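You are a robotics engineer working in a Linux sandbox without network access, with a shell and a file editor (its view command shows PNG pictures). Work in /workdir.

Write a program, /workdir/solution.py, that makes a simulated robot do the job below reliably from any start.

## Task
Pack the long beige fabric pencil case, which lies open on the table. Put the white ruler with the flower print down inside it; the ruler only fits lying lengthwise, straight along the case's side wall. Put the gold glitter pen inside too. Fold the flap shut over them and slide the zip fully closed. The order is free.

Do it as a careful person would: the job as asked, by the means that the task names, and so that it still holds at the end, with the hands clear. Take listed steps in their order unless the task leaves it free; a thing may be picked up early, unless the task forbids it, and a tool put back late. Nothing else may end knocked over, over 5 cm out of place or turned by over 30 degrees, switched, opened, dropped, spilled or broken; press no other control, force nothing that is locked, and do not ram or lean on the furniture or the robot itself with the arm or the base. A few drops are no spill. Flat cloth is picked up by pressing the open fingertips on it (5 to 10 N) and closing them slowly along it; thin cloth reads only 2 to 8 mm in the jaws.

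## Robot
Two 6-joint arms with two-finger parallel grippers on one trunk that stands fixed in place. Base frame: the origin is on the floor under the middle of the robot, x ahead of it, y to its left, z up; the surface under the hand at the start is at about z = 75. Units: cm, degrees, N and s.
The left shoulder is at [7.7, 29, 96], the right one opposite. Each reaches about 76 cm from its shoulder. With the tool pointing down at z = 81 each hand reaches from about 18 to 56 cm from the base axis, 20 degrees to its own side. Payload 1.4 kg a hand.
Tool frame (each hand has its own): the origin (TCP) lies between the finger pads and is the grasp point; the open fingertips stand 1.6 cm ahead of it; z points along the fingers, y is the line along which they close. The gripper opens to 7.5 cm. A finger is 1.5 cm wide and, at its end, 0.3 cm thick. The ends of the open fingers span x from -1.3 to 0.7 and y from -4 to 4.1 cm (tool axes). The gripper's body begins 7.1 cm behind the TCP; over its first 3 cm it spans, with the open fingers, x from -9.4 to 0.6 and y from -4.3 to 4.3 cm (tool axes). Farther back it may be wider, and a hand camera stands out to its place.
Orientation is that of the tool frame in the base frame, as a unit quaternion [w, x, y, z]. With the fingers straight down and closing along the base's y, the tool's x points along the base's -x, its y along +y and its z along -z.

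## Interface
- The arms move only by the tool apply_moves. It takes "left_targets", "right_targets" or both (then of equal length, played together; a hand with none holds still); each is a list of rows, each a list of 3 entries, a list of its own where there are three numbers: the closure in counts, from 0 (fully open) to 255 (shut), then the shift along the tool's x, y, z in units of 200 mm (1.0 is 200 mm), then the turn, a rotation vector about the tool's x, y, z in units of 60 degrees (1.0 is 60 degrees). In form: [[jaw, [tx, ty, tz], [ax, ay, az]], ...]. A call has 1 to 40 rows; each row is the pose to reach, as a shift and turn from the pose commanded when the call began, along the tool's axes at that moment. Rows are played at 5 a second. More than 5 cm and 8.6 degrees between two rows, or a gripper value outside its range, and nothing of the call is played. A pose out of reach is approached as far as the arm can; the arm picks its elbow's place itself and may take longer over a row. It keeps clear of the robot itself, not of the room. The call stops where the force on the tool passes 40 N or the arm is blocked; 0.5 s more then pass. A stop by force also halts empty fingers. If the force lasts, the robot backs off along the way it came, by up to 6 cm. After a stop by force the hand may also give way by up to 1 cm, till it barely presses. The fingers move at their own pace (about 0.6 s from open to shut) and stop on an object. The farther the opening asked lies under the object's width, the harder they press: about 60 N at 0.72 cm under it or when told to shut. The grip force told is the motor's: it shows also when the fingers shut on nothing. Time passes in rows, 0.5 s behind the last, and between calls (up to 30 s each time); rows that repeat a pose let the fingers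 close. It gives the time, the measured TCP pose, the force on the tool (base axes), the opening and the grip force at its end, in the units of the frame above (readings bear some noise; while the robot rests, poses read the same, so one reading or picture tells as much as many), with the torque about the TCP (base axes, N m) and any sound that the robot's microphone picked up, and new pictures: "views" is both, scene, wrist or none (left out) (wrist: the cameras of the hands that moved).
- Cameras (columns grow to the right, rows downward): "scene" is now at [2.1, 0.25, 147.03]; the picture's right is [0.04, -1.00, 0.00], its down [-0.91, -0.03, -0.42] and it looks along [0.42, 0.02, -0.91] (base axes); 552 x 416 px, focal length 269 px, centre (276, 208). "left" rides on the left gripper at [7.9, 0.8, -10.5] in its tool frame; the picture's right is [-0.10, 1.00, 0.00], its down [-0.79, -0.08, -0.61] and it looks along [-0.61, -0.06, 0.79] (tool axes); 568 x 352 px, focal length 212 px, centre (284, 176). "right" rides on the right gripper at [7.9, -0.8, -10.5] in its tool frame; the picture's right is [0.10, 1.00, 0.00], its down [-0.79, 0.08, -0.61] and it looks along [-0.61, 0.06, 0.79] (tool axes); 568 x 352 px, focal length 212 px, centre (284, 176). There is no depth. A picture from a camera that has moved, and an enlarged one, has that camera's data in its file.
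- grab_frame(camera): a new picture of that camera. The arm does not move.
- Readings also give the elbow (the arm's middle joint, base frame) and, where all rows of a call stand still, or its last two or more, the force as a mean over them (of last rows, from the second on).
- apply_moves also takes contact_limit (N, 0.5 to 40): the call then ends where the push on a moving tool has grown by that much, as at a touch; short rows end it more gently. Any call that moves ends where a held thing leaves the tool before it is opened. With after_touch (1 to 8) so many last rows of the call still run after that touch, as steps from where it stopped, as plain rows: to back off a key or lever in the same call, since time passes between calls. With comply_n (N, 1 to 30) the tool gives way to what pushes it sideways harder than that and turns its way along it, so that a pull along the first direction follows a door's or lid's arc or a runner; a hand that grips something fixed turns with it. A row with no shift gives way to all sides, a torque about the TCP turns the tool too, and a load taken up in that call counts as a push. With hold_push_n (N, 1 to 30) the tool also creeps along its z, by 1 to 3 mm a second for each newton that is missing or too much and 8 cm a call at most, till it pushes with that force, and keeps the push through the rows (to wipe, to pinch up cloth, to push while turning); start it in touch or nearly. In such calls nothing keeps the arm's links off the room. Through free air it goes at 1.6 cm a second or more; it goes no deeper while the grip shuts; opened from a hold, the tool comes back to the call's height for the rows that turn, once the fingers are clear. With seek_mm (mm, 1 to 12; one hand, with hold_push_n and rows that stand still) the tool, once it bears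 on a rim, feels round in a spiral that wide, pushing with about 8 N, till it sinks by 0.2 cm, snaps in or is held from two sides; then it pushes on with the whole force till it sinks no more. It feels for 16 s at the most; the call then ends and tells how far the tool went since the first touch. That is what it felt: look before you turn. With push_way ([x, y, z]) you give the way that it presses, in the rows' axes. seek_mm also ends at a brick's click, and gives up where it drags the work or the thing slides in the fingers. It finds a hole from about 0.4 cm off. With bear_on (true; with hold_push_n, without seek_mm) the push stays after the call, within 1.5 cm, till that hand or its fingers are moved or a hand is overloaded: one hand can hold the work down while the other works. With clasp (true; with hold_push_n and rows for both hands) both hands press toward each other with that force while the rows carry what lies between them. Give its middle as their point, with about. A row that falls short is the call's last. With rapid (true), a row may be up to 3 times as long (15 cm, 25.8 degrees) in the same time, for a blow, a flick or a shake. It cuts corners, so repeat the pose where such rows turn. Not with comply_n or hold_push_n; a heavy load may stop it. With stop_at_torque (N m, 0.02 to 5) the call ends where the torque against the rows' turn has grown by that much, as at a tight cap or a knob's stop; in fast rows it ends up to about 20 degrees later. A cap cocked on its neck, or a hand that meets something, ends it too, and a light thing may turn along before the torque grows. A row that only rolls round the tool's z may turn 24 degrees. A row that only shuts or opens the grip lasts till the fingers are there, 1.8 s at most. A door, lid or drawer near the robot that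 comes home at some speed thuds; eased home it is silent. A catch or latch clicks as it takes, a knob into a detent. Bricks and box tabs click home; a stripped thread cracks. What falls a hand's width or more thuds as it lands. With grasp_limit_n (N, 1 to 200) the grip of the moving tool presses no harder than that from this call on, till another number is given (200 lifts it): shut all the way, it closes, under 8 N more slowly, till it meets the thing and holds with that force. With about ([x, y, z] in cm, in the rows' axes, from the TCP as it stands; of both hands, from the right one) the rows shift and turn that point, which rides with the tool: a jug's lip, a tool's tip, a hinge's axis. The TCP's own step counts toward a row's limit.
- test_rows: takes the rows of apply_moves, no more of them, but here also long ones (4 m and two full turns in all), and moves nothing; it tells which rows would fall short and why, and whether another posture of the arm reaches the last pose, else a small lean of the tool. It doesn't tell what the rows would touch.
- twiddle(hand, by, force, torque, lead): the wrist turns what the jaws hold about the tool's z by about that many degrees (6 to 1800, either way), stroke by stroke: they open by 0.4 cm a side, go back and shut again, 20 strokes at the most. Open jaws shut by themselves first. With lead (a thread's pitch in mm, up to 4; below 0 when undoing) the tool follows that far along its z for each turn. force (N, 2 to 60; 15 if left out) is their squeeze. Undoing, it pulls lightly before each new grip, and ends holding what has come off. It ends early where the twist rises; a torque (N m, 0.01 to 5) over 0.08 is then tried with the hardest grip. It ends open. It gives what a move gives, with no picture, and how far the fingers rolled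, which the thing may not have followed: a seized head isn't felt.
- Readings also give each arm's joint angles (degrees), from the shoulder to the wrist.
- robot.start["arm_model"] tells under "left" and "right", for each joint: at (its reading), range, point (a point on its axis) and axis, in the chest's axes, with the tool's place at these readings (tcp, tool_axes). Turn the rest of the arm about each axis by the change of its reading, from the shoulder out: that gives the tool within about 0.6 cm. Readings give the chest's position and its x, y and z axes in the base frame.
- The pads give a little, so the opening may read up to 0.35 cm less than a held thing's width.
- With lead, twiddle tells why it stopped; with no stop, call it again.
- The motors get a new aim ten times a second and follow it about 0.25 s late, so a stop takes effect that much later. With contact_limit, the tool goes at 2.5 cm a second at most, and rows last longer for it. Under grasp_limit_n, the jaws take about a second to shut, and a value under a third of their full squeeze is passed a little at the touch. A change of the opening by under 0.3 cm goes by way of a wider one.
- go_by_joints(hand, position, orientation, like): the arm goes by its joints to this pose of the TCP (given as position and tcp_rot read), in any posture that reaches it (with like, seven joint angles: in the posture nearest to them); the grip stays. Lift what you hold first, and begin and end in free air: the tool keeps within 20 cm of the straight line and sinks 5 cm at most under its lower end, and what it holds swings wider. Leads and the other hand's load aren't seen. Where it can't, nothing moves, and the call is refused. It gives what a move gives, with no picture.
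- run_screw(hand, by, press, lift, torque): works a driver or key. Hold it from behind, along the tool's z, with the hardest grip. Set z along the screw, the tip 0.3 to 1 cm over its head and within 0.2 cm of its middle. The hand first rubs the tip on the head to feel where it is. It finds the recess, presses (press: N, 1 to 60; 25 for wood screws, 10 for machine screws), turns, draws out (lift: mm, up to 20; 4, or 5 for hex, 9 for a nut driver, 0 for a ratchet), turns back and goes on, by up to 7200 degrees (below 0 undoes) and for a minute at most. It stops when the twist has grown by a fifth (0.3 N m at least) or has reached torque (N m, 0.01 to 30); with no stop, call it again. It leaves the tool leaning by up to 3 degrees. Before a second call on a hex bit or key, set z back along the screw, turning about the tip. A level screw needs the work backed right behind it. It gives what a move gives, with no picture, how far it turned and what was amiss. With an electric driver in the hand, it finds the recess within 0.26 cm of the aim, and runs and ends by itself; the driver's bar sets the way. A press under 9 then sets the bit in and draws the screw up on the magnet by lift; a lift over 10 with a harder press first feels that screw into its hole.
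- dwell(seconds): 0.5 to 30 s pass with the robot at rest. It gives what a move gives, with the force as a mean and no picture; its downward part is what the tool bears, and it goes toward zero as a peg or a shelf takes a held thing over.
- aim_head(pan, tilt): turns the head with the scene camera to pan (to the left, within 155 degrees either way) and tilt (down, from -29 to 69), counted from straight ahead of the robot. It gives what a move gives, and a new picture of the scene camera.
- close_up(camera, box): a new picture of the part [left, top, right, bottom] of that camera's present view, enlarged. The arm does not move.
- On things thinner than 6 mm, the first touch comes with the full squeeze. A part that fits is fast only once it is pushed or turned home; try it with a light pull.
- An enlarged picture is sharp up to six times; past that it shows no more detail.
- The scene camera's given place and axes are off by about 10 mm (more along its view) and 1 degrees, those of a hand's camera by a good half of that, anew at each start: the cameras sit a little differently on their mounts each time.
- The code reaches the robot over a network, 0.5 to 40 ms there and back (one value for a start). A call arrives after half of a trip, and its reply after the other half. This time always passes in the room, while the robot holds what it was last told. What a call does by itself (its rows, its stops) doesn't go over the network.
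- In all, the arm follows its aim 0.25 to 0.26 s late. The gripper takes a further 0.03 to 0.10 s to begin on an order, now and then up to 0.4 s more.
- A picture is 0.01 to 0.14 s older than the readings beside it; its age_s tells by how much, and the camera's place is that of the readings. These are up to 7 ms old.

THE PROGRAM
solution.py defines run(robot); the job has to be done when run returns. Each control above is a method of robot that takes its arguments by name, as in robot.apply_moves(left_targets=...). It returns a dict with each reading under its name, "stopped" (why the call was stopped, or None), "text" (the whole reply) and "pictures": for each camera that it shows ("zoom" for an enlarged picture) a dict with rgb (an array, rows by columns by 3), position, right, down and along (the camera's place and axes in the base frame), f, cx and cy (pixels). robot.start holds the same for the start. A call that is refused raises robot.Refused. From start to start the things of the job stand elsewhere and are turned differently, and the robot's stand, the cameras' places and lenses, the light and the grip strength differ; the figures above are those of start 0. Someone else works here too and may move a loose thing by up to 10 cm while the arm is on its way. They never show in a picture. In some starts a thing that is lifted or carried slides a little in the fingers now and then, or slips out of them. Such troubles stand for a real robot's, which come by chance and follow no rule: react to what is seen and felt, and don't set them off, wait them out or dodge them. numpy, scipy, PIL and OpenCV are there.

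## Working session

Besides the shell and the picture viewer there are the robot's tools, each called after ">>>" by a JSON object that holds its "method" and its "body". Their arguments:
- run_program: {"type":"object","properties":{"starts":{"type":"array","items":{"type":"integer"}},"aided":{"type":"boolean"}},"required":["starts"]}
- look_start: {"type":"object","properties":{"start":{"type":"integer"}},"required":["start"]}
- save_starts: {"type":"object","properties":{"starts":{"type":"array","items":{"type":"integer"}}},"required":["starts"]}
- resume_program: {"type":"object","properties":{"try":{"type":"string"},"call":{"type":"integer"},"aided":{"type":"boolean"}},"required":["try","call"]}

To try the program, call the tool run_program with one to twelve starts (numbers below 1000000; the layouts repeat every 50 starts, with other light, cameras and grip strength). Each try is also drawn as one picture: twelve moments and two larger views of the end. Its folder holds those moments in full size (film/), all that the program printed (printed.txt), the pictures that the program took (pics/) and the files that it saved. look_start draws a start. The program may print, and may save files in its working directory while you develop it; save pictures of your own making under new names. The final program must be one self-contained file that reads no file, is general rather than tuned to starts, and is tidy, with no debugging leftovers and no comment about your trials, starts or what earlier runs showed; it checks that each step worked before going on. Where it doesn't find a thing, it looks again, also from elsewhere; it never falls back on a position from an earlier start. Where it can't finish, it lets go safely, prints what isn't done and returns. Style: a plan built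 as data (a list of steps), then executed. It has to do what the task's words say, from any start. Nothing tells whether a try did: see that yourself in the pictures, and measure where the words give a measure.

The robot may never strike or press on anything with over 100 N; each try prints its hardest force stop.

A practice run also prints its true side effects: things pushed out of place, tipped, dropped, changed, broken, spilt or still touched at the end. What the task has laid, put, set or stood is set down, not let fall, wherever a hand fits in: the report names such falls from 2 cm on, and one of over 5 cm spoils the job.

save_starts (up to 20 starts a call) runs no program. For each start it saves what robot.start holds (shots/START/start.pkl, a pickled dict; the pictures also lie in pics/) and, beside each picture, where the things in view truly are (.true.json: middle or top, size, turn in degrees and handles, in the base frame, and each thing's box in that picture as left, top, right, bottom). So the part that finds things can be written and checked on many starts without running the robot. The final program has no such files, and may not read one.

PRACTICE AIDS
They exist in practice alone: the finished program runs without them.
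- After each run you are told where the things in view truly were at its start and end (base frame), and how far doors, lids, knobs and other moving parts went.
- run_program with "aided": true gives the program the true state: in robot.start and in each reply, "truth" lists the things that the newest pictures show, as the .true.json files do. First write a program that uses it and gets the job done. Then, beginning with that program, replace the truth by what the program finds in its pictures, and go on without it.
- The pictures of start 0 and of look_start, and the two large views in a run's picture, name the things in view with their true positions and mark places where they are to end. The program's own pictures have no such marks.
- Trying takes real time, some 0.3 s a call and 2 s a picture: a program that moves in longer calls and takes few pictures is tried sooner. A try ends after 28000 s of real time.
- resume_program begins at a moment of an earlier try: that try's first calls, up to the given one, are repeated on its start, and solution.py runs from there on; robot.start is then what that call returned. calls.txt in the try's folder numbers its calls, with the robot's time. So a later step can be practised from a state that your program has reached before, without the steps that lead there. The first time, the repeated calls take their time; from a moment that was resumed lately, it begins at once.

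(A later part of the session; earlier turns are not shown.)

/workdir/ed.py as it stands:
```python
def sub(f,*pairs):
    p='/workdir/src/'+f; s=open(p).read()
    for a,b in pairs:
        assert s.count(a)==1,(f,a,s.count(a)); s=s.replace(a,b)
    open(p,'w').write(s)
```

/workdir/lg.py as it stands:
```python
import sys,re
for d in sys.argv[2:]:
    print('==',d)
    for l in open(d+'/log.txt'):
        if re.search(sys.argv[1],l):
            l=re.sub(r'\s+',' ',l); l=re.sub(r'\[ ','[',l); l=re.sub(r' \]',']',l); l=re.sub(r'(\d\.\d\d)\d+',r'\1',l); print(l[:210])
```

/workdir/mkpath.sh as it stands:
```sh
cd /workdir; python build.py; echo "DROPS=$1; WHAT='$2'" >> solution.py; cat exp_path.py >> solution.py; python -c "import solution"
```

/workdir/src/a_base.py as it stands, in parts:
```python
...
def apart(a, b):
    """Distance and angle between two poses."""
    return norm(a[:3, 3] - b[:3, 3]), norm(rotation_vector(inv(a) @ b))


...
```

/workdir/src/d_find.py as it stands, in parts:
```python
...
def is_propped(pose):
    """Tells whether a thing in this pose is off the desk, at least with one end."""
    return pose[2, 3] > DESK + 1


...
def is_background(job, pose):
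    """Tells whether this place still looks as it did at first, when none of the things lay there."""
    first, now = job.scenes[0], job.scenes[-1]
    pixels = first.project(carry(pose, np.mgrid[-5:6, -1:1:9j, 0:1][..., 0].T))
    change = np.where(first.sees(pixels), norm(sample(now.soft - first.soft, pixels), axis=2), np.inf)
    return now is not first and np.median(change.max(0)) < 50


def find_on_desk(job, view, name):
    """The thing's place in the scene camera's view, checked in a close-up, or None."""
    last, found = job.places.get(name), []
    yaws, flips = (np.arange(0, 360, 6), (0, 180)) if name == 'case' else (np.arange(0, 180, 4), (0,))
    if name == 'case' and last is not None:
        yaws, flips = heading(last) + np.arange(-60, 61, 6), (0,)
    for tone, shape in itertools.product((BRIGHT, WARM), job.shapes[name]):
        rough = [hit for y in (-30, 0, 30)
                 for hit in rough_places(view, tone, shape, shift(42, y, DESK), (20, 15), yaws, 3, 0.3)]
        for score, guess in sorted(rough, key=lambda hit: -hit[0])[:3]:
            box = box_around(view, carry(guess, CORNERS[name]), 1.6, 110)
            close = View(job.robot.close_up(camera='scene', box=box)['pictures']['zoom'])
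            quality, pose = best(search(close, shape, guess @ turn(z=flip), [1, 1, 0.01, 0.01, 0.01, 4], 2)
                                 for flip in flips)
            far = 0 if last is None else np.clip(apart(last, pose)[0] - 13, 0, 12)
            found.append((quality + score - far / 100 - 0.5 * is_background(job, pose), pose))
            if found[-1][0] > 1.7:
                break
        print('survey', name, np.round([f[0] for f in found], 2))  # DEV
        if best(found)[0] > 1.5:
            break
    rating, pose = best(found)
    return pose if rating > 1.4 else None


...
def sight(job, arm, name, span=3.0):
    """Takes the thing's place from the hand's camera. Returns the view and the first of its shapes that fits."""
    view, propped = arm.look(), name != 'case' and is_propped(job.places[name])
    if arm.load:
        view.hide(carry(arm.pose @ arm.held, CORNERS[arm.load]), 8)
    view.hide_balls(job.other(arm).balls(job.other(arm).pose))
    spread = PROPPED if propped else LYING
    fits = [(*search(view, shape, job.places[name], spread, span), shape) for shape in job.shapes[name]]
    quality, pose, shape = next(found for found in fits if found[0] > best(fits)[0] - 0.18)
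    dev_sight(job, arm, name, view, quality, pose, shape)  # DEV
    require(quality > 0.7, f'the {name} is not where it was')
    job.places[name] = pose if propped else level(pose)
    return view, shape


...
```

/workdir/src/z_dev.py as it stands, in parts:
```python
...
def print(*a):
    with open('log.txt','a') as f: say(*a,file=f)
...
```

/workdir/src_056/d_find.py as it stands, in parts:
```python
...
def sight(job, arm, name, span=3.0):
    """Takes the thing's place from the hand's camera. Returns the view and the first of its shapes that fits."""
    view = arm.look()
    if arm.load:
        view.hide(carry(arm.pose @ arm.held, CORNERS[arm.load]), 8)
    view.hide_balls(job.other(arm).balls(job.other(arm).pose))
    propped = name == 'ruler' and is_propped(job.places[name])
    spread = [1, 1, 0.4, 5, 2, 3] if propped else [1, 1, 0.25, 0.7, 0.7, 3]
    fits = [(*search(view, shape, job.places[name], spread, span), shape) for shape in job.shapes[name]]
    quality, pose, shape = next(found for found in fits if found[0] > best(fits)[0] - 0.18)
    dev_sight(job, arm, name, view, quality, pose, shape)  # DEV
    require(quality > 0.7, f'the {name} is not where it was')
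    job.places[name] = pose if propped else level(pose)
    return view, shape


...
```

```bash
cd /workdir && python - <<'EOF'
from ed import sub
sub('d_find.py',
("name != 'case' and is_propped(job.places[name])","name == 'ruler' and is_propped(job.places[name])"),
("    return now is not first and np.median(change.max(0)) < 50","    return np.median(change.max(0)) < 50"),
("""            far = 0 if last is None else np.clip(apart(last, pose)[0] - 13, 0, 12)
            found.append((quality + score - far / 100 - 0.5 * is_background(job, pose), pose))
""","""            moved = 0 if last is None else apart(last, pose)[0]
            doubt = np.clip(moved - 13, 0, 12) / 100 + 0.5 * (moved > 9 and is_background(job, pose))
            found.append((quality + score - doubt, pose))
"""))
EOF
python - <<'EOF'
import numpy as np
g=np.mgrid[-5:6, -1:1:9j, 0:1][..., 0].T; print(g.shape,g[0,:2],g[1,0])
print(np.mgrid[-20:20:0.5, -15:15:0.5, 0.5:7:0.5].reshape(3, 80, -1).T.shape)
EOF
sh mkpath.sh 2 pen
```

```text
(9, 11, 3) [[-5. -1.  0.]
 [-4. -1.  0.]] [-5.   -0.75  0.  ]
(780, 80, 3)
```

>>> {"method": "run_program", "body": {"starts": [12,16,21,25,29,33,37,48], "aided": true}}

```text
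start 12: the program ran to its end; ended at 371 s after 259 calls; force stops 1, the hardest at 40 N; side effects: none; picture: runs/057_start12/film.png
truly, at the start (base frame, cm): floral ruler middle [40.7, 25.4, 75.1], turned 121.0 degrees; pencil case top [39.6, 2.6, 75.3], turned -122.0 degrees; glitter pen middle [26.3, -6.5, 75.6], turned 88.0 degrees; pencil case flap middle [36.9, 4.3, 78.9], turned to 110.0 degrees (shut 0.0, open 110.0); pencil case zip middle [43.7, 9.0, 79.5], slid to 16.0 (shut 0.0, open 16.0); key ring middle [33.4, -6.6, 76.9], turned to -0.2 degrees (shut -5.0, open 110.0); pencil case middle [39.6, 2.6, 77.0], turned -122.0 degrees; zebra bookmark middle [58.3, -12.2, 76.5], turned -90.0 degrees; bird bookmark middle [60.2, -6.6, 76.5], turned -90.0 degrees; rubber stamp middle [55.0, 49.0, 78.9], turned -90.0 degrees; tape dispenser middle [66.0, 16.5, 78.6], turned -4.0 degrees; wrapped notebook middle [62.4, -10.1, 75.8], turned -90.0 degrees; wrapped craft mat middle [58.1, -23.9, 75.1], turned -91.0 degrees
truly, at the end (base frame, cm): floral ruler middle [39.5, 2.4, 75.4], turned -30.0 degrees; pencil case top [40.0, 2.2, 75.3], turned -120.0 degrees; glitter pen middle [38.8, -0.6, 77.5], turned -131.0 degrees; pencil case flap middle [37.2, 3.8, 78.9], turned to 109.8 degrees (shut 0.0, open 110.0); pencil case zip middle [43.8, 8.7, 79.5], slid to 16.0 (shut 0.0, open 16.0)
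truly, parts that move: pencil case flap turns from 0 (shut) to 110 (open) degrees: 110 at the start, 105.8 to 110 on the way, 109.8 at the end; pencil case zip slides from 0 (shut) to 160 (open) mm: 160 at the start, 160 to 160 on the way, 160 at the end; key ring turns from -5 (shut) to 110 (open) degrees: -0.2 at the start, -1.1 to -0.2 on the way, -1.1 at the end; stapler arm turns from 0 (shut) to 9 (open) degrees: -0 at the start, -0 to -0 on the way, -0 at the end; pen button slides from 0 (shut) to 4 (open) mm: -0 at the start, -0 to -0 on the way, -0 at the end; letter scale tare button slides from 0 (shut) to 2 (open) mm: -0 at the start, -0 to -0 on the way, -0 at the end
[143] pack_pen: dropped on purpose
[203] pack_pen: the left arm stopped short: stopped in row 1 (left hand): the force on the tool passed its limit at 
[307] pack_pen: dropped on purpose

start 16: the program ran to its end; ended at 555 s after 383 calls; force stops 0; side effects: none; picture: runs/057_start16/film.png
truly, at the start (base frame, cm): floral ruler middle [28.5, 24.1, 75.1], turned -58.0 degrees; pencil case top [36.2, 6.5, 75.3], turned -32.0 degrees; glitter pen middle [42.1, -9.3, 75.6], turned -173.0 degrees; pencil case flap middle [34.5, 3.8, 78.9], turned to 110.0 degrees (shut 0.0, open 110.0); pencil case zip middle [29.8, 10.5, 79.5], slid to 16.0 (shut 0.0, open 16.0); pencil case middle [36.2, 6.5, 77.0], turned -32.0 degrees; key ring middle [45.4, 0.3, 76.9], turned to -0.2 degrees (shut -5.0, open 110.0); rubber stamp middle [55.0, 44.0, 78.9], turned -90.0 degrees; zebra bookmark middle [58.3, -17.2, 76.5], turned -90.0 degrees; bird bookmark middle [60.2, -11.6, 76.5], turned -90.0 degrees; tape dispenser middle [66.0, 11.5, 78.6], turned -4.0 degrees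; wrapped notebook middle [62.4, -15.1, 75.8], turned -90.0 degrees; wrapped craft mat middle [58.1, -28.9, 75.1], turned -91.0 degrees
truly, at the end (base frame, cm): floral ruler middle [36.9, 6.1, 75.4], turned -124.0 degrees; pencil case top [36.7, 6.4, 75.3], turned -33.0 degrees; glitter pen middle [36.7, 7.4, 76.0], turned 152.0 degrees; pencil case flap middle [35.0, 3.8, 78.9], turned to 109.8 degrees (shut 0.0, open 110.0); pencil case zip middle [30.4, 10.6, 79.5], slid to 16.0 (shut 0.0, open 16.0); clear sticky note pack middle [56.7, -58.0, 75.2], turned -90.0 degrees; bear sticky note pack middle [57.6, -38.0, 75.2], turned -90.0 degrees; cat index tab pack middle [59.6, -45.7, 75.2], turned -89.0 degrees
truly, parts that move: pencil case flap turns from 0 (shut) to 110 (open) degrees: 110 at the start, 102.2 to 110 on the way, 109.8 at the end; pencil case zip slides from 0 (shut) to 160 (open) mm: 160 at the start, 160 to 160 on the way, 160 at the end; key ring turns from -5 (shut) to 110 (open) degrees: -0.2 at the start, -1.3 to -0.2 on the way, -1.3 at the end; stapler arm turns from 0 (shut) to 9 (open) degrees: -0 at the start, -0 to -0 on the way, -0 at the end; pen button slides from 0 (shut) to 4 (open) mm: -0 at the start, -0 to -0 on the way, -0 at the end; letter scale tare button slides from 0 (shut) to 2 (open) mm: -0 at the start, -0 to -0 on the way, -0 at the end
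[148] pack_pen: dropped on purpose
[207] pack_pen: the fingers missed the pen
[270] pack_pen: the pen slipped out
[338] pack_pen: dropped on purpose
[397] pack_pen: the fingers missed the pen
[495] pack_pen: the pen slipped out

start 21: the program ran to its end; ended at 317 s after 232 calls; force stops 0; side effects: none; picture: runs/057_start21/film.png
truly, at the start (base frame, cm): floral ruler middle [35.8, 31.1, 75.1], turned 6.0 degrees; pencil case top [44.0, 5.8, 75.3], turned -52.0 degrees; glitter pen middle [33.9, -0.4, 75.6], turned -96.0 degrees; pencil case flap middle [41.5, 3.8, 78.9], turned to 110.0 degrees (shut 0.0, open 110.0); pencil case zip middle [39.3, 11.8, 79.5], slid to 16.0 (shut 0.0, open 16.0); pencil case middle [44.0, 5.8, 77.0], turned -52.0 degrees; key ring middle [50.6, -3.1, 76.9], turned to -0.2 degrees (shut -5.0, open 110.0); zebra bookmark middle [63.3, -12.2, 76.5], turned -90.0 degrees
truly, at the end (base frame, cm): floral ruler middle [43.7, 5.3, 75.4], turned 38.0 degrees; pencil case top [43.9, 5.7, 75.3], turned -52.0 degrees; pencil case flap middle [41.4, 3.8, 78.9], turned to 110.0 degrees (shut 0.0, open 110.0); pencil case zip middle [39.3, 11.8, 79.5], slid to 16.0 (shut 0.0, open 16.0)
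truly, parts that move: pencil case flap turns from 0 (shut) to 110 (open) degrees: 110 at the start, 110 to 110 on the way, 110 at the end; pencil case zip slides from 0 (shut) to 160 (open) mm: 160 at the start, 160 to 160 on the way, 160 at the end; key ring turns from -5 (shut) to 110 (open) degrees: -0.2 at the start, -0.8 to -0.2 on the way, -0.8 at the end; pen button slides from 0 (shut) to 4 (open) mm: -0 at the start, -0 to -0 on the way, -0 at the end; letter scale tare button slides from 0 (shut) to 2 (open) mm: -0 at the start, -0 to -0 on the way, -0 at the end; stapler arm turns from 0 (shut) to 9 (open) degrees: -0 at the start, -0 to -0 on the way, -0 at the end
[153] pack_pen: dropped on purpose
[254] pack_pen: dropped on purpose

start 25: the program ran to its end; ended at 296 s after 212 calls; force stops 0; side effects: none; picture: runs/057_start25/film.png
truly, at the start (base frame, cm): floral ruler middle [39.8, 22.2, 75.1], turned 64.0 degrees; pencil case top [37.6, 3.3, 75.3], turned -25.0 degrees; glitter pen middle [42.2, -13.5, 75.6], turned 74.0 degrees; pencil case flap middle [36.3, 0.4, 78.9], turned to 110.0 degrees (shut 0.0, open 110.0); pencil case zip middle [30.7, 6.5, 79.5], slid to 16.0 (shut 0.0, open 16.0); pencil case middle [37.6, 3.3, 77.0], turned -25.0 degrees; key ring middle [47.5, -1.7, 76.9], turned to -0.2 degrees (shut -5.0, open 110.0); zebra bookmark middle [63.3, -17.2, 76.5], turned -90.0 degrees; bird bookmark middle [65.2, -11.6, 76.5], turned -90.0 degrees; wrapped notebook middle [67.4, -15.1, 75.8], turned -90.0 degrees; wrapped craft mat middle [63.1, -28.9, 75.1], turned -91.0 degrees
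truly, at the end (base frame, cm): floral ruler middle [37.7, 3.9, 75.4], turned -115.0 degrees; pencil case top [37.6, 3.3, 75.3], turned -25.0 degrees; glitter pen middle [38.0, 2.4, 76.0], turned -21.0 degrees; pencil case flap middle [36.3, 0.5, 78.9], turned to 110.0 degrees (shut 0.0, open 110.0); pencil case zip middle [30.8, 6.6, 79.5], slid to 16.0 (shut 0.0, open 16.0)
truly, parts that move: pencil case flap turns from 0 (shut) to 110 (open) degrees: 110 at the start, 110 to 110 on the way, 110 at the end; pencil case zip slides from 0 (shut) to 160 (open) mm: 160 at the start, 160 to 160 on the way, 160 at the end; key ring turns from -5 (shut) to 110 (open) degrees: -0.2 at the start, -5 to -0.2 on the way, -5 at the end; stapler arm turns from 0 (shut) to 9 (open) degrees: -0 at the start, -0 to -0 on the way, -0 at the end; pen button slides from 0 (shut) to 4 (open) mm: -0 at the start, -0 to -0 on the way, -0 at the end; letter scale tare button slides from 0 (shut) to 2 (open) mm: -0 at the start, -0 to -0 on the way, -0 at the end
[147] pack_pen: dropped on purpose
[208] pack_pen: dropped on purpose

start 29: the program ran to its end; ended at 422 s after 383 calls; force stops 0; side effects: none; picture: runs/057_start29/film.png
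truly, at the start (base frame, cm): floral ruler middle [44.0, 31.3, 75.1], turned -55.0 degrees; pencil case top [41.9, 11.4, 75.3], turned 85.0 degrees; glitter pen middle [51.5, -7.4, 75.6], turned 172.0 degrees; pencil case flap middle [45.1, 11.1, 78.9], turned to 110.0 degrees (shut 0.0, open 110.0); pencil case zip middle [41.2, 3.9, 79.5], slid to 16.0 (shut 0.0, open 16.0); pencil case middle [41.9, 11.4, 77.0], turned 85.0 degrees
truly, at the end (base frame, cm): pencil case top [41.8, 11.3, 75.3], turned 84.0 degrees; glitter pen middle [42.1, 14.8, 77.7], turned 77.0 degrees; pencil case flap middle [44.9, 11.0, 78.9], turned to 110.0 degrees (shut 0.0, open 110.0); pencil case zip middle [40.9, 3.8, 79.5], slid to 16.0 (shut 0.0, open 16.0); key ring middle [43.3, 22.3, 76.9], turned to -0.5 degrees (shut -5.0, open 110.0)
truly, parts that move: pencil case flap turns from 0 (shut) to 110 (open) degrees: 110 at the start, 106.2 to 110 on the way, 110 at the end; pencil case zip slides from 0 (shut) to 160 (open) mm: 160 at the start, 160 to 160 on the way, 160 at the end; key ring turns from -5 (shut) to 110 (open) degrees: -0.2 at the start, -0.5 to -0.2 on the way, -0.5 at the end; pen button slides from 0 (shut) to 4 (open) mm: -0 at the start, -0 to -0 on the way, -0 at the end; letter scale tare button slides from 0 (shut) to 2 (open) mm: -0 at the start, -0 to -0 on the way, -0 at the end; stapler arm turns from 0 (shut) to 9 (open) degrees: -0 at the start, -0 to -0 on the way, -0 at the end
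[142] pack_pen: dropped on purpose
[224] pack_pen: the pen is not where it was
[257] pack_pen: dropped on purpose
[303] pack_pen: the pen is not seen on the desk
[341] pack_pen: the pen is not seen on the desk
[379] pack_pen: the pen is not seen on the desk
[417] pack_pen: the pen is not seen on the desk

start 33: the program ran to its end; ended at 295 s after 218 calls; force stops 0; side effects: none; picture: runs/057_start33/film.png
truly, at the start (base frame, cm): floral ruler middle [47.6, 26.7, 75.1], turned 19.0 degrees; pencil case top [48.1, -5.5, 75.3], turned 161.0 degrees; glitter pen middle [55.4, -26.2, 75.6], turned -73.0 degrees; pencil case flap middle [49.1, -2.5, 78.9], turned to 110.0 degrees (shut 0.0, open 110.0); key ring middle [37.7, -1.6, 76.9], turned to -0.2 degrees (shut -5.0, open 110.0); pencil case middle [48.1, -5.5, 77.0], turned 161.0 degrees; rubber stamp middle [65.0, 44.0, 78.9], turned -90.0 degrees; zebra bookmark middle [68.3, -17.2, 76.5], turned -90.0 degrees; bird bookmark middle [70.2, -11.6, 76.5], turned -90.0 degrees; stapler arm middle [65.5, 58.8, 79.1], turned to -0.0 degrees (shut 0.0, open 9.0)
truly, at the end (base frame, cm): floral ruler middle [48.0, -5.9, 75.4], turned 71.0 degrees; glitter pen middle [48.2, -3.8, 75.9], turned -19.0 degrees; pencil case flap middle [49.2, -2.4, 78.9], turned to 110.0 degrees (shut 0.0, open 110.0)
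truly, parts that move: pencil case flap turns from 0 (shut) to 110 (open) degrees: 110 at the start, 110 to 110 on the way, 110 at the end; key ring turns from -5 (shut) to 110 (open) degrees: -0.2 at the start, -0.5 to -0.2 on the way, -0.5 at the end; stapler arm turns from 0 (shut) to 9 (open) degrees: -0 at the start, -0 to -0 on the way, -0 at the end; pencil case zip slides from 0 (shut) to 160 (open) mm: 160 at the start, 160 to 160 on the way, 160 at the end; pen button slides from 0 (shut) to 4 (open) mm: -0 at the start, -0 to -0 on the way, -0 at the end
[144] pack_pen: dropped on purpose
[233] pack_pen: dropped on purpose

start 37: the program ran to its end; ended at 359 s after 270 calls; force stops 0; side effects: none; picture: runs/057_start37/film.png
truly, at the start (base frame, cm): floral ruler middle [58.1, 26.3, 75.1], turned 25.0 degrees; pencil case top [40.5, 0.5, 75.3], turned -142.0 degrees; glitter pen middle [45.2, -22.2, 75.6], turned -5.0 degrees; pencil case flap middle [38.5, 3.0, 78.9], turned to 110.0 degrees (shut 0.0, open 110.0); key ring middle [31.5, -6.0, 76.9], turned to -0.2 degrees (shut -5.0, open 110.0); pencil case middle [40.5, 0.5, 77.0], turned -142.0 degrees
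truly, at the end (base frame, cm): floral ruler middle [40.3, 0.9, 75.4], turned -52.0 degrees; pencil case top [40.5, 0.4, 75.3], turned -142.0 degrees; pencil case flap middle [38.6, 3.0, 78.9], turned to 110.0 degrees (shut 0.0, open 110.0); pencil case zip middle [46.5, 5.1, 79.5], slid to 16.0 (shut 0.0, open 16.0)
truly, parts that move: pencil case flap turns from 0 (shut) to 110 (open) degrees: 110 at the start, 110 to 110 on the way, 110 at the end; key ring turns from -5 (shut) to 110 (open) degrees: -0.2 at the start, -0.7 to -0.2 on the way, -0.7 at the end; pencil case zip slides from 0 (shut) to 160 (open) mm: 160 at the start, 160 to 160 on the way, 160 at the end; pen button slides from 0 (shut) to 4 (open) mm: -0 at the start, -0 to -0 on the way, -0 at the end; letter scale tare button slides from 0 (shut) to 2 (open) mm: -0 at the start, -0 to -0 on the way, -0 at the end; stapler arm turns from 0 (shut) to 9 (open) degrees: -0 at the start, -0 to -0 on the way, -0 at the end
[95] pack_ruler: the left arm stopped short: stopped in row 7 (left hand): the held thing left the tool; the commande
[188] pack_pen: dropped on purpose
[288] pack_pen: dropped on purpose

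start 48: the program ran to its end; ended at 371 s after 303 calls; force stops 0; side effects: none; picture: runs/057_start48/film.png
truly, at the start (base frame, cm): floral ruler middle [50.4, 24.5, 75.1], turned 143.0 degrees; pencil case top [39.5, 4.4, 75.3], turned -86.0 degrees; glitter pen middle [46.5, -29.6, 75.6], turned -45.0 degrees; pencil case flap middle [36.3, 4.2, 78.9], turned to 110.0 degrees (shut 0.0, open 110.0); pencil case zip middle [39.1, 11.9, 79.5], slid to 16.0 (shut 0.0, open 16.0); key ring middle [39.8, -6.7, 76.9], turned to -0.2 degrees (shut -5.0, open 110.0); pencil case middle [39.5, 4.4, 77.0], turned -86.0 degrees; zebra bookmark middle [63.3, -17.2, 76.5], turned -90.0 degrees; bird bookmark middle [65.2, -11.6, 76.5], turned -90.0 degrees; rubber stamp middle [60.0, 44.0, 78.9], turned -90.0 degrees; stapler arm middle [60.5, 58.8, 79.1], turned to -0.0 degrees (shut 0.0, open 9.0); wrapped craft mat middle [63.1, -28.9, 75.1], turned -91.0 degrees; wrapped notebook middle [67.4, -15.1, 75.8], turned -90.0 degrees; stapler middle [60.5, 59.0, 76.6], turned -84.0 degrees
truly, at the end (base frame, cm): floral ruler middle [39.0, 4.2, 75.4], turned 4.0 degrees; pencil case top [39.5, 4.3, 75.3], turned -86.0 degrees; glitter pen middle [40.2, 3.7, 76.0], turned 90.0 degrees; pencil case flap middle [36.4, 4.1, 78.9], turned to 110.0 degrees (shut 0.0, open 110.0); pencil case zip middle [39.1, 11.9, 79.5], slid to 16.0 (shut 0.0, open 16.0)
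truly, parts that move: pencil case flap turns from 0 (shut) to 110 (open) degrees: 110 at the start, 110 to 110 on the way, 110 at the end; pencil case zip slides from 0 (shut) to 160 (open) mm: 160 at the start, 160 to 160 on the way, 160 at the end; key ring turns from -5 (shut) to 110 (open) degrees: -0.2 at the start, -0.9 to -0.2 on the way, -0.9 at the end; stapler arm turns from 0 (shut) to 9 (open) degrees: -0 at the start, -0 to -0 on the way, -0 at the end; pen button slides from 0 (shut) to 4 (open) mm: -0 at the start, -0 to -0 on the way, -0 at the end; letter scale tare button slides from 0 (shut) to 2 (open) mm: -0 at the start, -0 to -0 on the way, -0 at the end
[144] pack_pen: dropped on purpose
[208] pack_pen: the fingers missed the pen
[309] pack_pen: dropped on purpose
```

```bash
cd /workdir; python lg.py 'penfit|DROP end|relay|Trying|taken to|gripped.*pen|lifted.*pen' runs/057_* | cut -c1-200
```

```text
== runs/057_start12
 [136s] gripped l gap 0.97 miss [-0.19 -0.07 0.66] | pen in case [14.65 -6.65 0.6] z[0. 1.3] yaw 30 tilt 0 err(tool) [0.78 0.63 -0.16] | case [0.06 0.89 -0.07] -0 t0 flap 110.0 
 [138s] lifted l gap 0.97 miss [0.09 0.16 -0.2] | pen in case [14.51 -6.62 7.4] z[6.8 8.1] yaw 30 tilt 0 err(tool) [0.65 0.45 -0.09] | case [0.06 0.89 -0.07] -0 t0 flap 110.0 
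Trying to put the pen into the case: dropped on purpose 
 penfit n 5 rating 0.53 at [6.98 -3.38 0.55] yaw 15 tilt 0 TRUE [6.72 -3.58 0.5] z[-0.2 1.3] yaw 14 
relay pen -25.98 left [0, -5.5, 10, 26] 
Trying to put the pen into the case: the left arm stopped short: stopped in row 1 (left hand): the force on the tool passed its limit at 40 N (the readings are from after the stop); the commanded pose
 penfit n 5 rating 0.56 at [7.13 -4.03 0.55] yaw 13 tilt 0 TRUE [6.74 -3.65 0.5] z[0. 1.1] yaw 12 
relay pen -18.10 right [180, 5.5, -10, -26] 
 [261s] gripped r gap 0.97 miss [0.16 0.23 0.75] | pen in case [6.8 -3.58 0.5] z[0. 1.1] yaw 12 tilt 91 err(tool) [-0.9 -0.83 0.57] | case [-0.15 0.74 -0.] -1 t0 flap 105.8 zip 16.0 
 [264s] lifted r gap 0.97 miss [-0.12 0. -0.12] | pen in case [11.74 -6.73 6.1] z[5.5 6.7] yaw 12 tilt 92 err(tool) [-1.01 -0.86 0.79] | case [-0.15 0.74 -0.] -1 t0 flap 105.8 zip 16.0 
 [297s] gripped r gap 1.00 miss [-0.14 -0.01 0.65] | pen in case [22.02 5.67 0.5] z[0. 1.1] yaw 61 tilt 90 err(tool) [0.22 0.33 -0.24] | case [-0.15 0.74 -0.] -1 t0 flap 105.8 zip 16.0 
 [299s] lifted r gap 0.99 miss [0.02 0.02 -0.08] | pen in case [22.02 5.67 7.4] z[6.8 7.9] yaw 61 tilt 90 err(tool) [0.28 0.22 -0.26] | case [-0.15 0.74 -0.] -1 t0 flap 105.8 zip 16.0 
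Trying to put the pen into the case: dropped on purpose 
 penfit n 5 rating 0.35 at [2.55 -0.34 4.6] yaw -4 tilt 0 TRUE [3.02 0.36 2.5] z[0. 5.1] yaw -11 
The pen fell at the opening of the case and is not on the desk: it is taken to be inside. 
DROP end 
== runs/057_start16
 [139s] gripped r gap 0.98 miss [-0.13 -0.16 0.66] | pen in case [12.85 -10.71 0.6] z[0. 1.2] yaw 38 tilt 0 err(tool) [-0.05 0.57 -0.63] | case [-0.17 0.49 -0.03] 3 t0 flap 110.0 zip 16.0 
 [141s] lifted r gap 0.98 miss [-0.05 -0.11 -0.29] | pen in case [12.85 -10.71 7.7] z[7. 8.3] yaw 38 tilt 0 err(tool) [0.05 0.54 -0.5] | case [-0.17 0.49 -0.03] 3 t0 flap 110.0 zip 16.0 
Trying to put the pen into the case: dropped on purpose 
 penfit n 5 rating 0.83 at [3.96 -9.36 2.91] yaw -57 tilt -20 TRUE [4.55 -10.1 2.6] z[-0.2 5.3] yaw -56 
relay pen 20.0 right [180, 0, 0, 0] 
Trying to put the pen into the case: the fingers missed the pen 
 penfit n 5 rating 0.65 at [3.82 -10.17 0.55] yaw -57 tilt 0 TRUE [3.93 -10.24 0.5] z[0. 1.1] yaw -57 
 [267s] gripped r gap 0.98 miss [-0.32 0.07 0.65] | pen in case [3.68 -10.39 0.5] z[0. 1.1] yaw -59 tilt 90 err(tool) [0.12 -0.39 -0.43] | case [-0.16 0.52 -0.] -0 t0 flap 110.0 zip 16.0 
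 [270s] lifted r gap 0.02 miss [0.01 -0.11 0.08] | pen in case [5. -12.4 0.5] z[0. 1.1] yaw -62 tilt 90 err(tool) [2.34 -0.22 7.14] | case [-0.16 0.52 -0.] -0 t0 flap 102.2 zip 16.0 
Trying to put the pen into the case: the pen slipped out 
 penfit n 5 rating 0.68 at [4.44 -11.73 0.55] yaw -62 tilt 0 TRUE [5. -12.4 0.5] z[0. 1.1] yaw -62 
 [330s] gripped r gap 0.99 miss [-0.4 -0.16 0.58] | pen in case [4.52 -12.57 0.5] z[0. 1.1] yaw -62 tilt 90 err(tool) [-0.22 -0.35 -0.43] | case [-0. 0.36 0.] -1 t0 flap 102.2 zip 16.0 
 [332s] lifted r gap 0.99 miss [-0.08 0. -0.38] | pen in case [4.64 -12.38 7.4] z[6.9 8.] yaw -62 tilt 90 err(tool) [-0.15 -0.28 -0.27] | case [-0. 0.36 0.] -1 t0 flap 102.2 zip 16.0 
Trying to put the pen into the case: dropped on purpose 
 penfit n 5 rating 0.55 at [1.04 -6.44 1.64] yaw -18 tilt -9 TRUE [1.41 -6.62 0.6] z[-0.2 1.4] yaw -17 
relay pen 17.0 right [180, -3, 0, 0] 
Trying to put the pen into the case: the fingers missed the pen 
 penfit n 5 rating 0.42 at [1.12 -5.27 1.55] yaw -11 tilt -8 TRUE [1.75 -5.25 0.5] z[0. 1.1] yaw -11 
relay pen 2.58 right [0, -3, 0, -26] 
 [457s] gripped r gap 0.98 miss [0.4 0.4 0.58] | pen in case [1.85 -4.25 0.5] z[-0.3 1.3] yaw -11 tilt 138 err(tool) [0.34 -0.71 0.43] | case [-0.03 0.39 0.] -0 t0 flap 103.5 zip 16.0 
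 [459s] lifted r gap 0.98 miss [0.03 0.05 -0.05] | pen in case [1.03 -8.13 6.3] z[5.5 7.2] yaw -11 tilt 140 err(tool) [0.43 -0.42 0.55] | case [-0.03 0.39 0.] -0 t0 flap 103.5 zip 16.0 
 [493s] gripped r gap 0.96 miss [-0.19 -0.24 0.71] | pen in case [10.09 -13.89 0.5] z[0. 1.1] yaw 5 tilt 90 err(tool) [0.55 0.68 -0.48] | case [-0.03 0.39 0.] -0 t0 flap 103.5 zip 16.0 
 [495s] lifted r gap 0.01 miss [-0.02 -0.05 0.15] | pen in case [8.31 -14.61 0.6] z[-0.2 1.4] yaw 4 tilt 168 err(tool) [2.41 -0.19 7.02] | case [-0.03 0.39 0.] -0 t0 flap 103.5 zip 16.0 
Trying to put the pen into the case: the pen slipped out 
 [520s] gripped r gap 1.00 miss [-0.24 -0.29 0.63] | pen in case [8.4 -15.14 0.6] z[-0.2 1.3] yaw 4 tilt 179 err(tool) [0.51 0.73 -0.36] | case [-0.03 0.39 0.] -0 t0 flap 103.5 zip 16.0 
 [522s] lifted r gap 1.00 miss [0.04 -0.06 -0.35] | pen in case [8.46 -14.86 7.3] z[6.5 8.1] yaw 4 tilt 179 err(tool) [0.52 0.64 -0.13] | case [-0.03 0.39 0.] -0 t0 flap 103.5 zip 16.0 
DROP end 
== runs/057_start21
 [146s] gripped r gap 0.99 miss [-0.21 -0.04 0.67] | pen in case [-1.67 -11.89 0.6] z[0. 1.3] yaw -44 tilt 1 err(tool) [0.48 -0.64 -0.3] | case [-0.25 0.47 -0.24] 0 t0 flap 110.0 zip 16.0 
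 [148s] lifted r gap 0.99 miss [-0.1 0. -0.16] | pen in case [-1.61 -11.81 7.5] z[6.9 8.2] yaw -44 tilt 1 err(tool) [0.52 -0.67 -0.16] | case [-0.25 0.47 -0.24] 0 t0 flap 110.0 zip 16.0 
Trying to put the pen into the case: dropped on purpose 
 penfit n 5 rating 0.75 at [-3.05 -8.04 3.13] yaw -68 tilt -22 TRUE [-3.07 -8.64 3.1] z[-0.1 6.3] yaw -67 
relay pen 20.0 right [180, 0, 0, 0] 
 [214s] gripped r gap 1.00 miss [-0.11 0.13 0.13] | pen in case [-2.87 -8.55 3.1] z[-0.1 6.3] yaw -65 tilt 99 err(tool) [0.15 -0.37 0.23] | case [0.25 0.51 -0.12] -2 t0 flap 110.0 zip 16.0 
 [216s] lifted r gap 1.00 miss [-0.16 -0.02 -0.33] | pen in case [-1.98 -11.14 9.2] z[6. 12.3] yaw -65 tilt 99 err(tool) [0.14 -0.11 0.19] | case [0.25 0.51 -0.12] -2 t0 flap 110.0 zip 16.0 
 [247s] gripped r gap 1.00 miss [0.03 -0.08 0.66] | pen in case [10.15 -14.78 0.5] z[0. 1.1] yaw 23 tilt 90 err(tool) [0.2 0.9 -0.28] | case [0.25 0.51 -0.12] -2 t0 flap 110.0 zip 16.0 
 [249s] lifted r gap 1.00 miss [-0.03 -0.07 0.12] | pen in case [10.17 -14.92 7.7] z[7.2 8.3] yaw 22 tilt 90 err(tool) [0.19 0.79 -0.12] | case [0.25 0.51 -0.12] -2 t0 flap 110.0 zip 16.0 
Trying to put the pen into the case: dropped on purpose 
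 penfit n 5 rating 0.29 at [0.83 -1.82 2.1] yaw 1 tilt 12 TRUE [-1.97 1.54 1.] z[0.2 1.7] yaw 0 
The pen fell at the opening of the case and is not on the desk: it is taken to be inside. 
DROP end 
== runs/057_start25
 [139s] gripped r gap 0.99 miss [-0.41 -0.01 0.68] | pen in case [10.86 -13.36 0.6] z[0. 1.2] yaw -81 tilt 0 err(tool) [0.87 -0.6 -0.3] | case [0.96 -0.75 -0.14] -2 t0 flap 110.0 
 [141s] lifted r gap 0.99 miss [-0.19 -0.04 -0.26] | pen in case [11.05 -13.28 7.3] z[6.6 7.9] yaw -81 tilt 0 err(tool) [0.84 -0.59 -0.21] | case [0.96 -0.75 -0.14] -2 t0 flap 110.0 
Trying to put the pen into the case: dropped on purpose 
 penfit n 5 rating 0.37 at [7.08 -8.14 0.55] yaw 37 tilt 0 TRUE [7.4 -7.58 0.6] z[0. 1.2] yaw 36 
 [200s] gripped r gap 0.96 miss [-0. -0.35 0.67] | pen in case [7.79 -7.95 0.6] z[0. 1.2] yaw 36 tilt 0 err(tool) [-0.45 -1.36 -0.23] | case [1.11 -0.5 -0.] 1 t0 flap 110.0 zip 16.0 
 [203s] lifted r gap 0.96 miss [-0.05 -0.15 -0.32] | pen in case [9.59 -7.78 7.3] z[6.6 7.9] yaw 36 tilt 1 err(tool) [-0.32 -1.24 -0.18] | case [1.11 -0.5 -0.] 1 t0 flap 110.0 zip 16.0 
Trying to put the pen into the case: dropped on purpose 
 penfit n 5 rating 0.44 at [3.44 -6.72 0.55] yaw 7 tilt 0 TRUE [4.38 -6.79 0.5] z[0. 1.1] yaw 10 
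 [263s] gripped r gap 1.15 miss [0.09 0.03 0.5] | pen in case [4.38 -6.79 0.5] z[0. 1.1] yaw 10 tilt 91 err(tool) [-0.82 -1.15 -0.03] | case [1.11 -0.5 -0.] 1 t0 flap 110.0 zip 16.0 
 [264s] lifted r gap 1.15 miss [-0.02 -0.16 0.] | pen in case [4.15 -7. 7.3] z[6.7 7.9] yaw 9 tilt 91 err(tool) [-0.62 -1.07 0.03] | case [1.11 -0.5 -0.] 1 t0 flap 110.0 zip 16.0 
DROP end 
== runs/057_start29
 [135s] gripped l gap 0.95 miss [0.17 -0.18 0.69] | pen in case [-17.48 -11.59 0.6] z[0. 1.3] yaw 89 tilt 0 err(tool) [-0.09 -0.7 0.] | case [-0.81 -1.69 -0.] -2 t0 flap 110.0 zip 16.0 
 [137s] lifted l gap 0.95 miss [-0.12 0.11 -0.33] | pen in case [-17.04 -11.04 6.9] z[6.1 7.6] yaw -90 tilt 1 err(tool) [0.18 -0.53 0.04] | case [-0.81 -1.69 -0.] -2 t0 flap 110.0 zip 16.0 
Trying to put the pen into the case: dropped on purpose 
 penfit n 5 rating 0.57 at [-8.14 -8.24 0.55] yaw 36 tilt 0 TRUE [-7.16 -8.39 0.5] z[0. 1.1] yaw 33 
relay pen 11.18 left [0, 0, 10, 0] 
 [204s] gripped l gap 0.98 miss [-0. -0.18 0.67] | pen in case [-7.05 -8.48 0.5] z[0. 1.1] yaw 34 tilt 90 err(tool) [-0.64 1.04 -0.2] | case [-0.72 -2.16 -0.] 1 t0 flap 110.0 zip 16.0 
 [206s] lifted l gap 0.98 miss [-0.22 0.19 -0.7] | pen in case [-6.81 -7.95 6.7] z[6.1 7.4] yaw 34 tilt 90 err(tool) [-0.51 0.75 0.] | case [-0.72 -2.16 -0.] 1 t0 flap 106.2 zip 16.0 
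Trying to put the pen into the case: the pen is not where it was 
 [249s] gripped l gap 0.99 miss [-0.24 -0.07 0.67] | pen in case [18.72 -11.61 0.5] z[0. 1.1] yaw 65 tilt 90 err(tool) [-2.31 0.22 -0.82] | case [-0.73 -2.19 -0.] 1 t0 flap 106.2 zip 16.0 
 [251s] lifted l gap 0.99 miss [-0.23 -0.04 -0.22] | pen in case [18.61 -11.52 7.7] z[7.2 8.3] yaw 65 tilt 90 err(tool) [-2.28 0.04 -0.55] | case [-0.73 -2.19 -0.] 1 t0 flap 106.2 zip 16.0 
Trying to put the pen into the case: dropped on purpose 
 penfit n 5 rating 0.40 at [9.62 -0.49 5.44] yaw 10 tilt -44 TRUE [3.51 0.07 2.7] z[0.5 5.] yaw -7 
Trying to put the pen into the case: the pen is not seen on the desk 
 penfit n 5 rating 0.40 at [9.73 -0.5 5.55] yaw 10 tilt -45 TRUE [3.51 0.07 2.7] z[0.5 5.] yaw -7 
Trying to put the pen into the case: the pen is not seen on the desk 
 penfit n 5 rating 0.39 at [9.93 -0.43 5.72] yaw 9 tilt 44 TRUE [3.51 0.07 2.7] z[0.5 5.] yaw -7 
Trying to put the pen into the case: the pen is not seen on the desk 
 penfit n 5 rating 0.40 at [9.94 -0.49 5.59] yaw 12 tilt -46 TRUE [3.51 0.07 2.7] z[0.5 5.] yaw -7 
Trying to put the pen into the case: the pen is not seen on the desk 
== runs/057_start33
 [136s] gripped r gap 0.99 miss [-0.12 -0.04 0.69] | pen in case [-13.67 17.29 0.6] z[0. 1.2] yaw -54 tilt 0 err(tool) [-0.62 0.78 -0.66] | case [-0.7 -0.1 0.02] 0 t0 flap 110.0 zip 16.0 
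 [138s] lifted r gap 0.99 miss [-0.12 -0.09 -0.56] | pen in case [-13.52 17.45 7.4] z[6.8 8.1] yaw -54 tilt 0 err(tool) [-0.6 0.59 -0.45] | case [-0.7 -0.1 0.02] 0 t0 flap 110.0 zip 16.0 
Trying to put the pen into the case: dropped on purpose 
 penfit n 5 rating 0.86 at [-3.21 5.23 0.55] yaw -11 tilt 0 TRUE [-3.69 5.18 0.6] z[0. 1.2] yaw -13 
relay pen 9.56 right [180, 0, 0, 0] 
 [199s] gripped r gap 1.01 miss [0.03 -0.01 0.16] | pen in case [-3.72 5.28 0.6] z[0. 1.2] yaw -13 tilt 0 err(tool) [-1.03 0.18 -0.52] | case [-0.73 -0.15 0.] 0 t0 flap 110.0 zip 16.0 
 [201s] lifted r gap 1.01 miss [-0.08 0.04 -0.37] | pen in case [-3.63 5.31 7.4] z[6.8 8.] yaw -13 tilt 0 err(tool) [-1.07 0.13 -0.45] | case [-0.73 -0.15 0.] 0 t0 flap 110.0 zip 16.0 
 [226s] gripped r gap 1.12 miss [0.06 -0.11 0.73] | pen in case [-4.1 14.66 0.6] z[-0.2 1.4] yaw 21 tilt 46 err(tool) [-1.09 -0.08 -0.52] | case [-0.73 -0.15 0.] 0 t0 flap 110.0 zip 16.0 
 [228s] lifted r gap 1.10 miss [-0.12 -0.07 -0.29] | pen in case [-3.91 14.73 7.5] z[6.7 8.4] yaw 21 tilt 45 err(tool) [-1.05 -0.14 -0.38] | case [-0.73 -0.15 0.] 0 t0 flap 110.0 zip 16.0 
Trying to put the pen into the case: dropped on purpose 
 penfit n 5 rating 0.26 at [0.61 -1.51 1.64] yaw -0 tilt 8 TRUE [0.43 -1.55 0.9] z[0.1 1.7] yaw 0 
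The pen fell at the opening of the case and is not on the desk: it is taken to be inside. 
DROP end 
== runs/057_start37
Trying to put the ruler into the case: the left arm stopped short: stopped in row 7 (left hand): the held thing left the tool; the commanded pose is now the measured one 
 [180s] gripped r gap 0.99 miss [0.2 0.08 0.68] | pen in case [10.27 20.78 0.6] z[0. 1.3] yaw -43 tilt 0 err(tool) [0.12 0.7 -0.3] | case [0.32 -0.89 -0.04] 2 t0 flap 110.0 zip 16.0 
 [182s] lifted r gap 0.99 miss [-0.01 0.09 -0.3] | pen in case [10.49 20.74 7.2] z[6.6 7.9] yaw -43 tilt 0 err(tool) [0.11 0.58 -0.28] | case [0.32 -0.89 -0.04] 2 t0 flap 110.0 zip 16.0 
Trying to put the pen into the case: dropped on purpose 
 penfit n 5 rating 0.68 at [2.82 0.99 4.64] yaw -12 tilt 2 TRUE [2.12 0.76 4.6] z[4. 5.2] yaw -12 
relay pen 6.0 right [180, 0, 10, 0] 
 [252s] gripped r gap 0.97 miss [-0.03 -0.01 -0.14] | pen in case [2.2 1.2 4.6] z[4. 5.2] yaw -12 tilt 0 err(tool) [-0.16 0.94 -0.] | case [0.34 -1.19 -0.07] 3 t0 flap 110.0 zip 16.0 
 [254s] lifted r gap 0.96 miss [-0.04 0.01 -0.24] | pen in case [2.06 1.18 11.5] z[10.8 12.1] yaw -12 tilt 0 err(tool) [-0.08 0.97 -0.02] | case [0.34 -1.19 -0.07] 3 t0 flap 110.0 zip 16.0 
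 [280s] gripped r gap 0.97 miss [0.22 0.21 0.69] | pen in case [5.33 15.76 0.6] z[0. 1.2] yaw -36 tilt 0 err(tool) [0.31 0.79 -0.33] | case [0.34 -1.19 -0.07] 3 t0 flap 110.0 zip 16.0 
 [282s] lifted r gap 0.96 miss [-0.06 0.1 -0.36] | pen in case [5.69 15.73 7.] z[6.3 7.7] yaw -36 tilt 1 err(tool) [0.34 0.67 -0.31] | case [0.34 -1.19 -0.07] 3 t0 flap 110.0 zip 16.0 
Trying to put the pen into the case: dropped on purpose 
 penfit n 5 rating 0.33 at [3.35 -17.95 3.69] yaw 56 tilt 16 TRUE [0.83 1.38 0.8] z[0.3 1.4] yaw 0 
The pen fell at the opening of the case and is not on the desk: it is taken to be inside. 
DROP end 
== runs/057_start48
 [134s] gripped r gap 0.98 miss [-0.15 -0.02 0.68] | pen in case [34.4 4.51 0.6] z[0. 1.2] yaw 41 tilt 0 err(tool) [0.13 0.53 -0.66] | case [-0.68 -0.56 -0.04] 3 t0 flap 110.0 
 [137s] lifted r gap 0.98 miss [0.04 -0. -0.23] | pen in case [34.31 4.72 7.8] z[7.1 8.4] yaw 41 tilt 0 err(tool) [0.19 0.62 -0.6] | case [-0.68 -0.56 -0.04] 3 t0 flap 110.0 
Trying to put the pen into the case: dropped on purpose 
 penfit n 5 rating 0.77 at [8.48 -2.32 3.47] yaw -21 tilt -20 TRUE [7. -1.69 3.9] z[2.1 5.7] yaw -30 
relay pen 11.14 right [180, -5.5, 0, 0] 
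Trying to put the pen into the case: the fingers missed the pen 
 penfit n 5 rating 0.69 at [8.08 -1.73 3.59] yaw -47 tilt 16 TRUE [7.23 -1.21 4.] z[1.5 6.5] yaw -49 
relay pen 14.5 right [0, -5.5, 0, 0] 
 [267s] gripped r gap 1.05 miss [0.17 0.18 0.04] | pen in case [7.23 -1.21 4.] z[1.5 6.5] yaw -49 tilt 144 err(tool) [-1.05 0.87 -0.14] | case [-0.7 -0.94 0.09] 5 t0 flap 110.0 zip 16.0 
 [269s] lifted r gap 1.05 miss [0.03 -0.02 -0.09] | pen in case [8.51 -3. 10.4] z[8. 12.9] yaw -49 tilt 144 err(tool) [-0.97 0.97 0.01] | case [-0.7 -0.94 0.09] 5 t0 flap 110.0 zip 16.0 
 [300s] gripped r gap 1.12 miss [0.11 0.02 0.66] | pen in case [19.58 1.94 0.5] z[-0.3 1.3] yaw 89 tilt 138 err(tool) [-0.48 0.76 -0.44] | case [-0.7 -0.94 0.09] 5 t0 flap 110.0 zip 16.0 
 [302s] lifted r gap 1.11 miss [-0.05 -0. -0.24] | pen in case [19.67 1.73 7.5] z[6.6 8.4] yaw 89 tilt 138 err(tool) [-0.44 0.67 -0.31] | case [-0.7 -0.94 0.09] 5 t0 flap 110.0 zip 16.0 
Trying to put the pen into the case: dropped on purpose 
 penfit n 5 rating 0.51 at [1.6 0.12 1.82] yaw -0 tilt -10 TRUE [0.65 0.66 1.] z[0.5 1.6] yaw -4 
The pen fell at the opening of the case and is not on the desk: it is taken to be inside. 
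DROP end 
```

```bash
cd /workdir && ls runs/057_start{12,29,25}/*penfit*; python - <<'EOF'
import cv2,glob,numpy as np
fs=[sorted(glob.glob(f'/workdir/runs/057_start{r}/*penfit*'))[k] for r,k in ((12,-1),(29,1),(25,0))]
cv2.imwrite('/workdir/m.png',np.vstack([cv2.imread(f) for f in fs]))
EOF
```

```text
runs/057_start12/v07_penfit.jpg
runs/057_start12/v10_penfit.jpg
runs/057_start12/v15_penfit.jpg
runs/057_start25/v07_penfit.jpg
runs/057_start25/v10_penfit.jpg
runs/057_start29/v07_penfit.jpg
runs/057_start29/v14_penfit.jpg
runs/057_start29/v15_penfit.jpg
runs/057_start29/v16_penfit.jpg
runs/057_start29/v17_penfit.jpg
```

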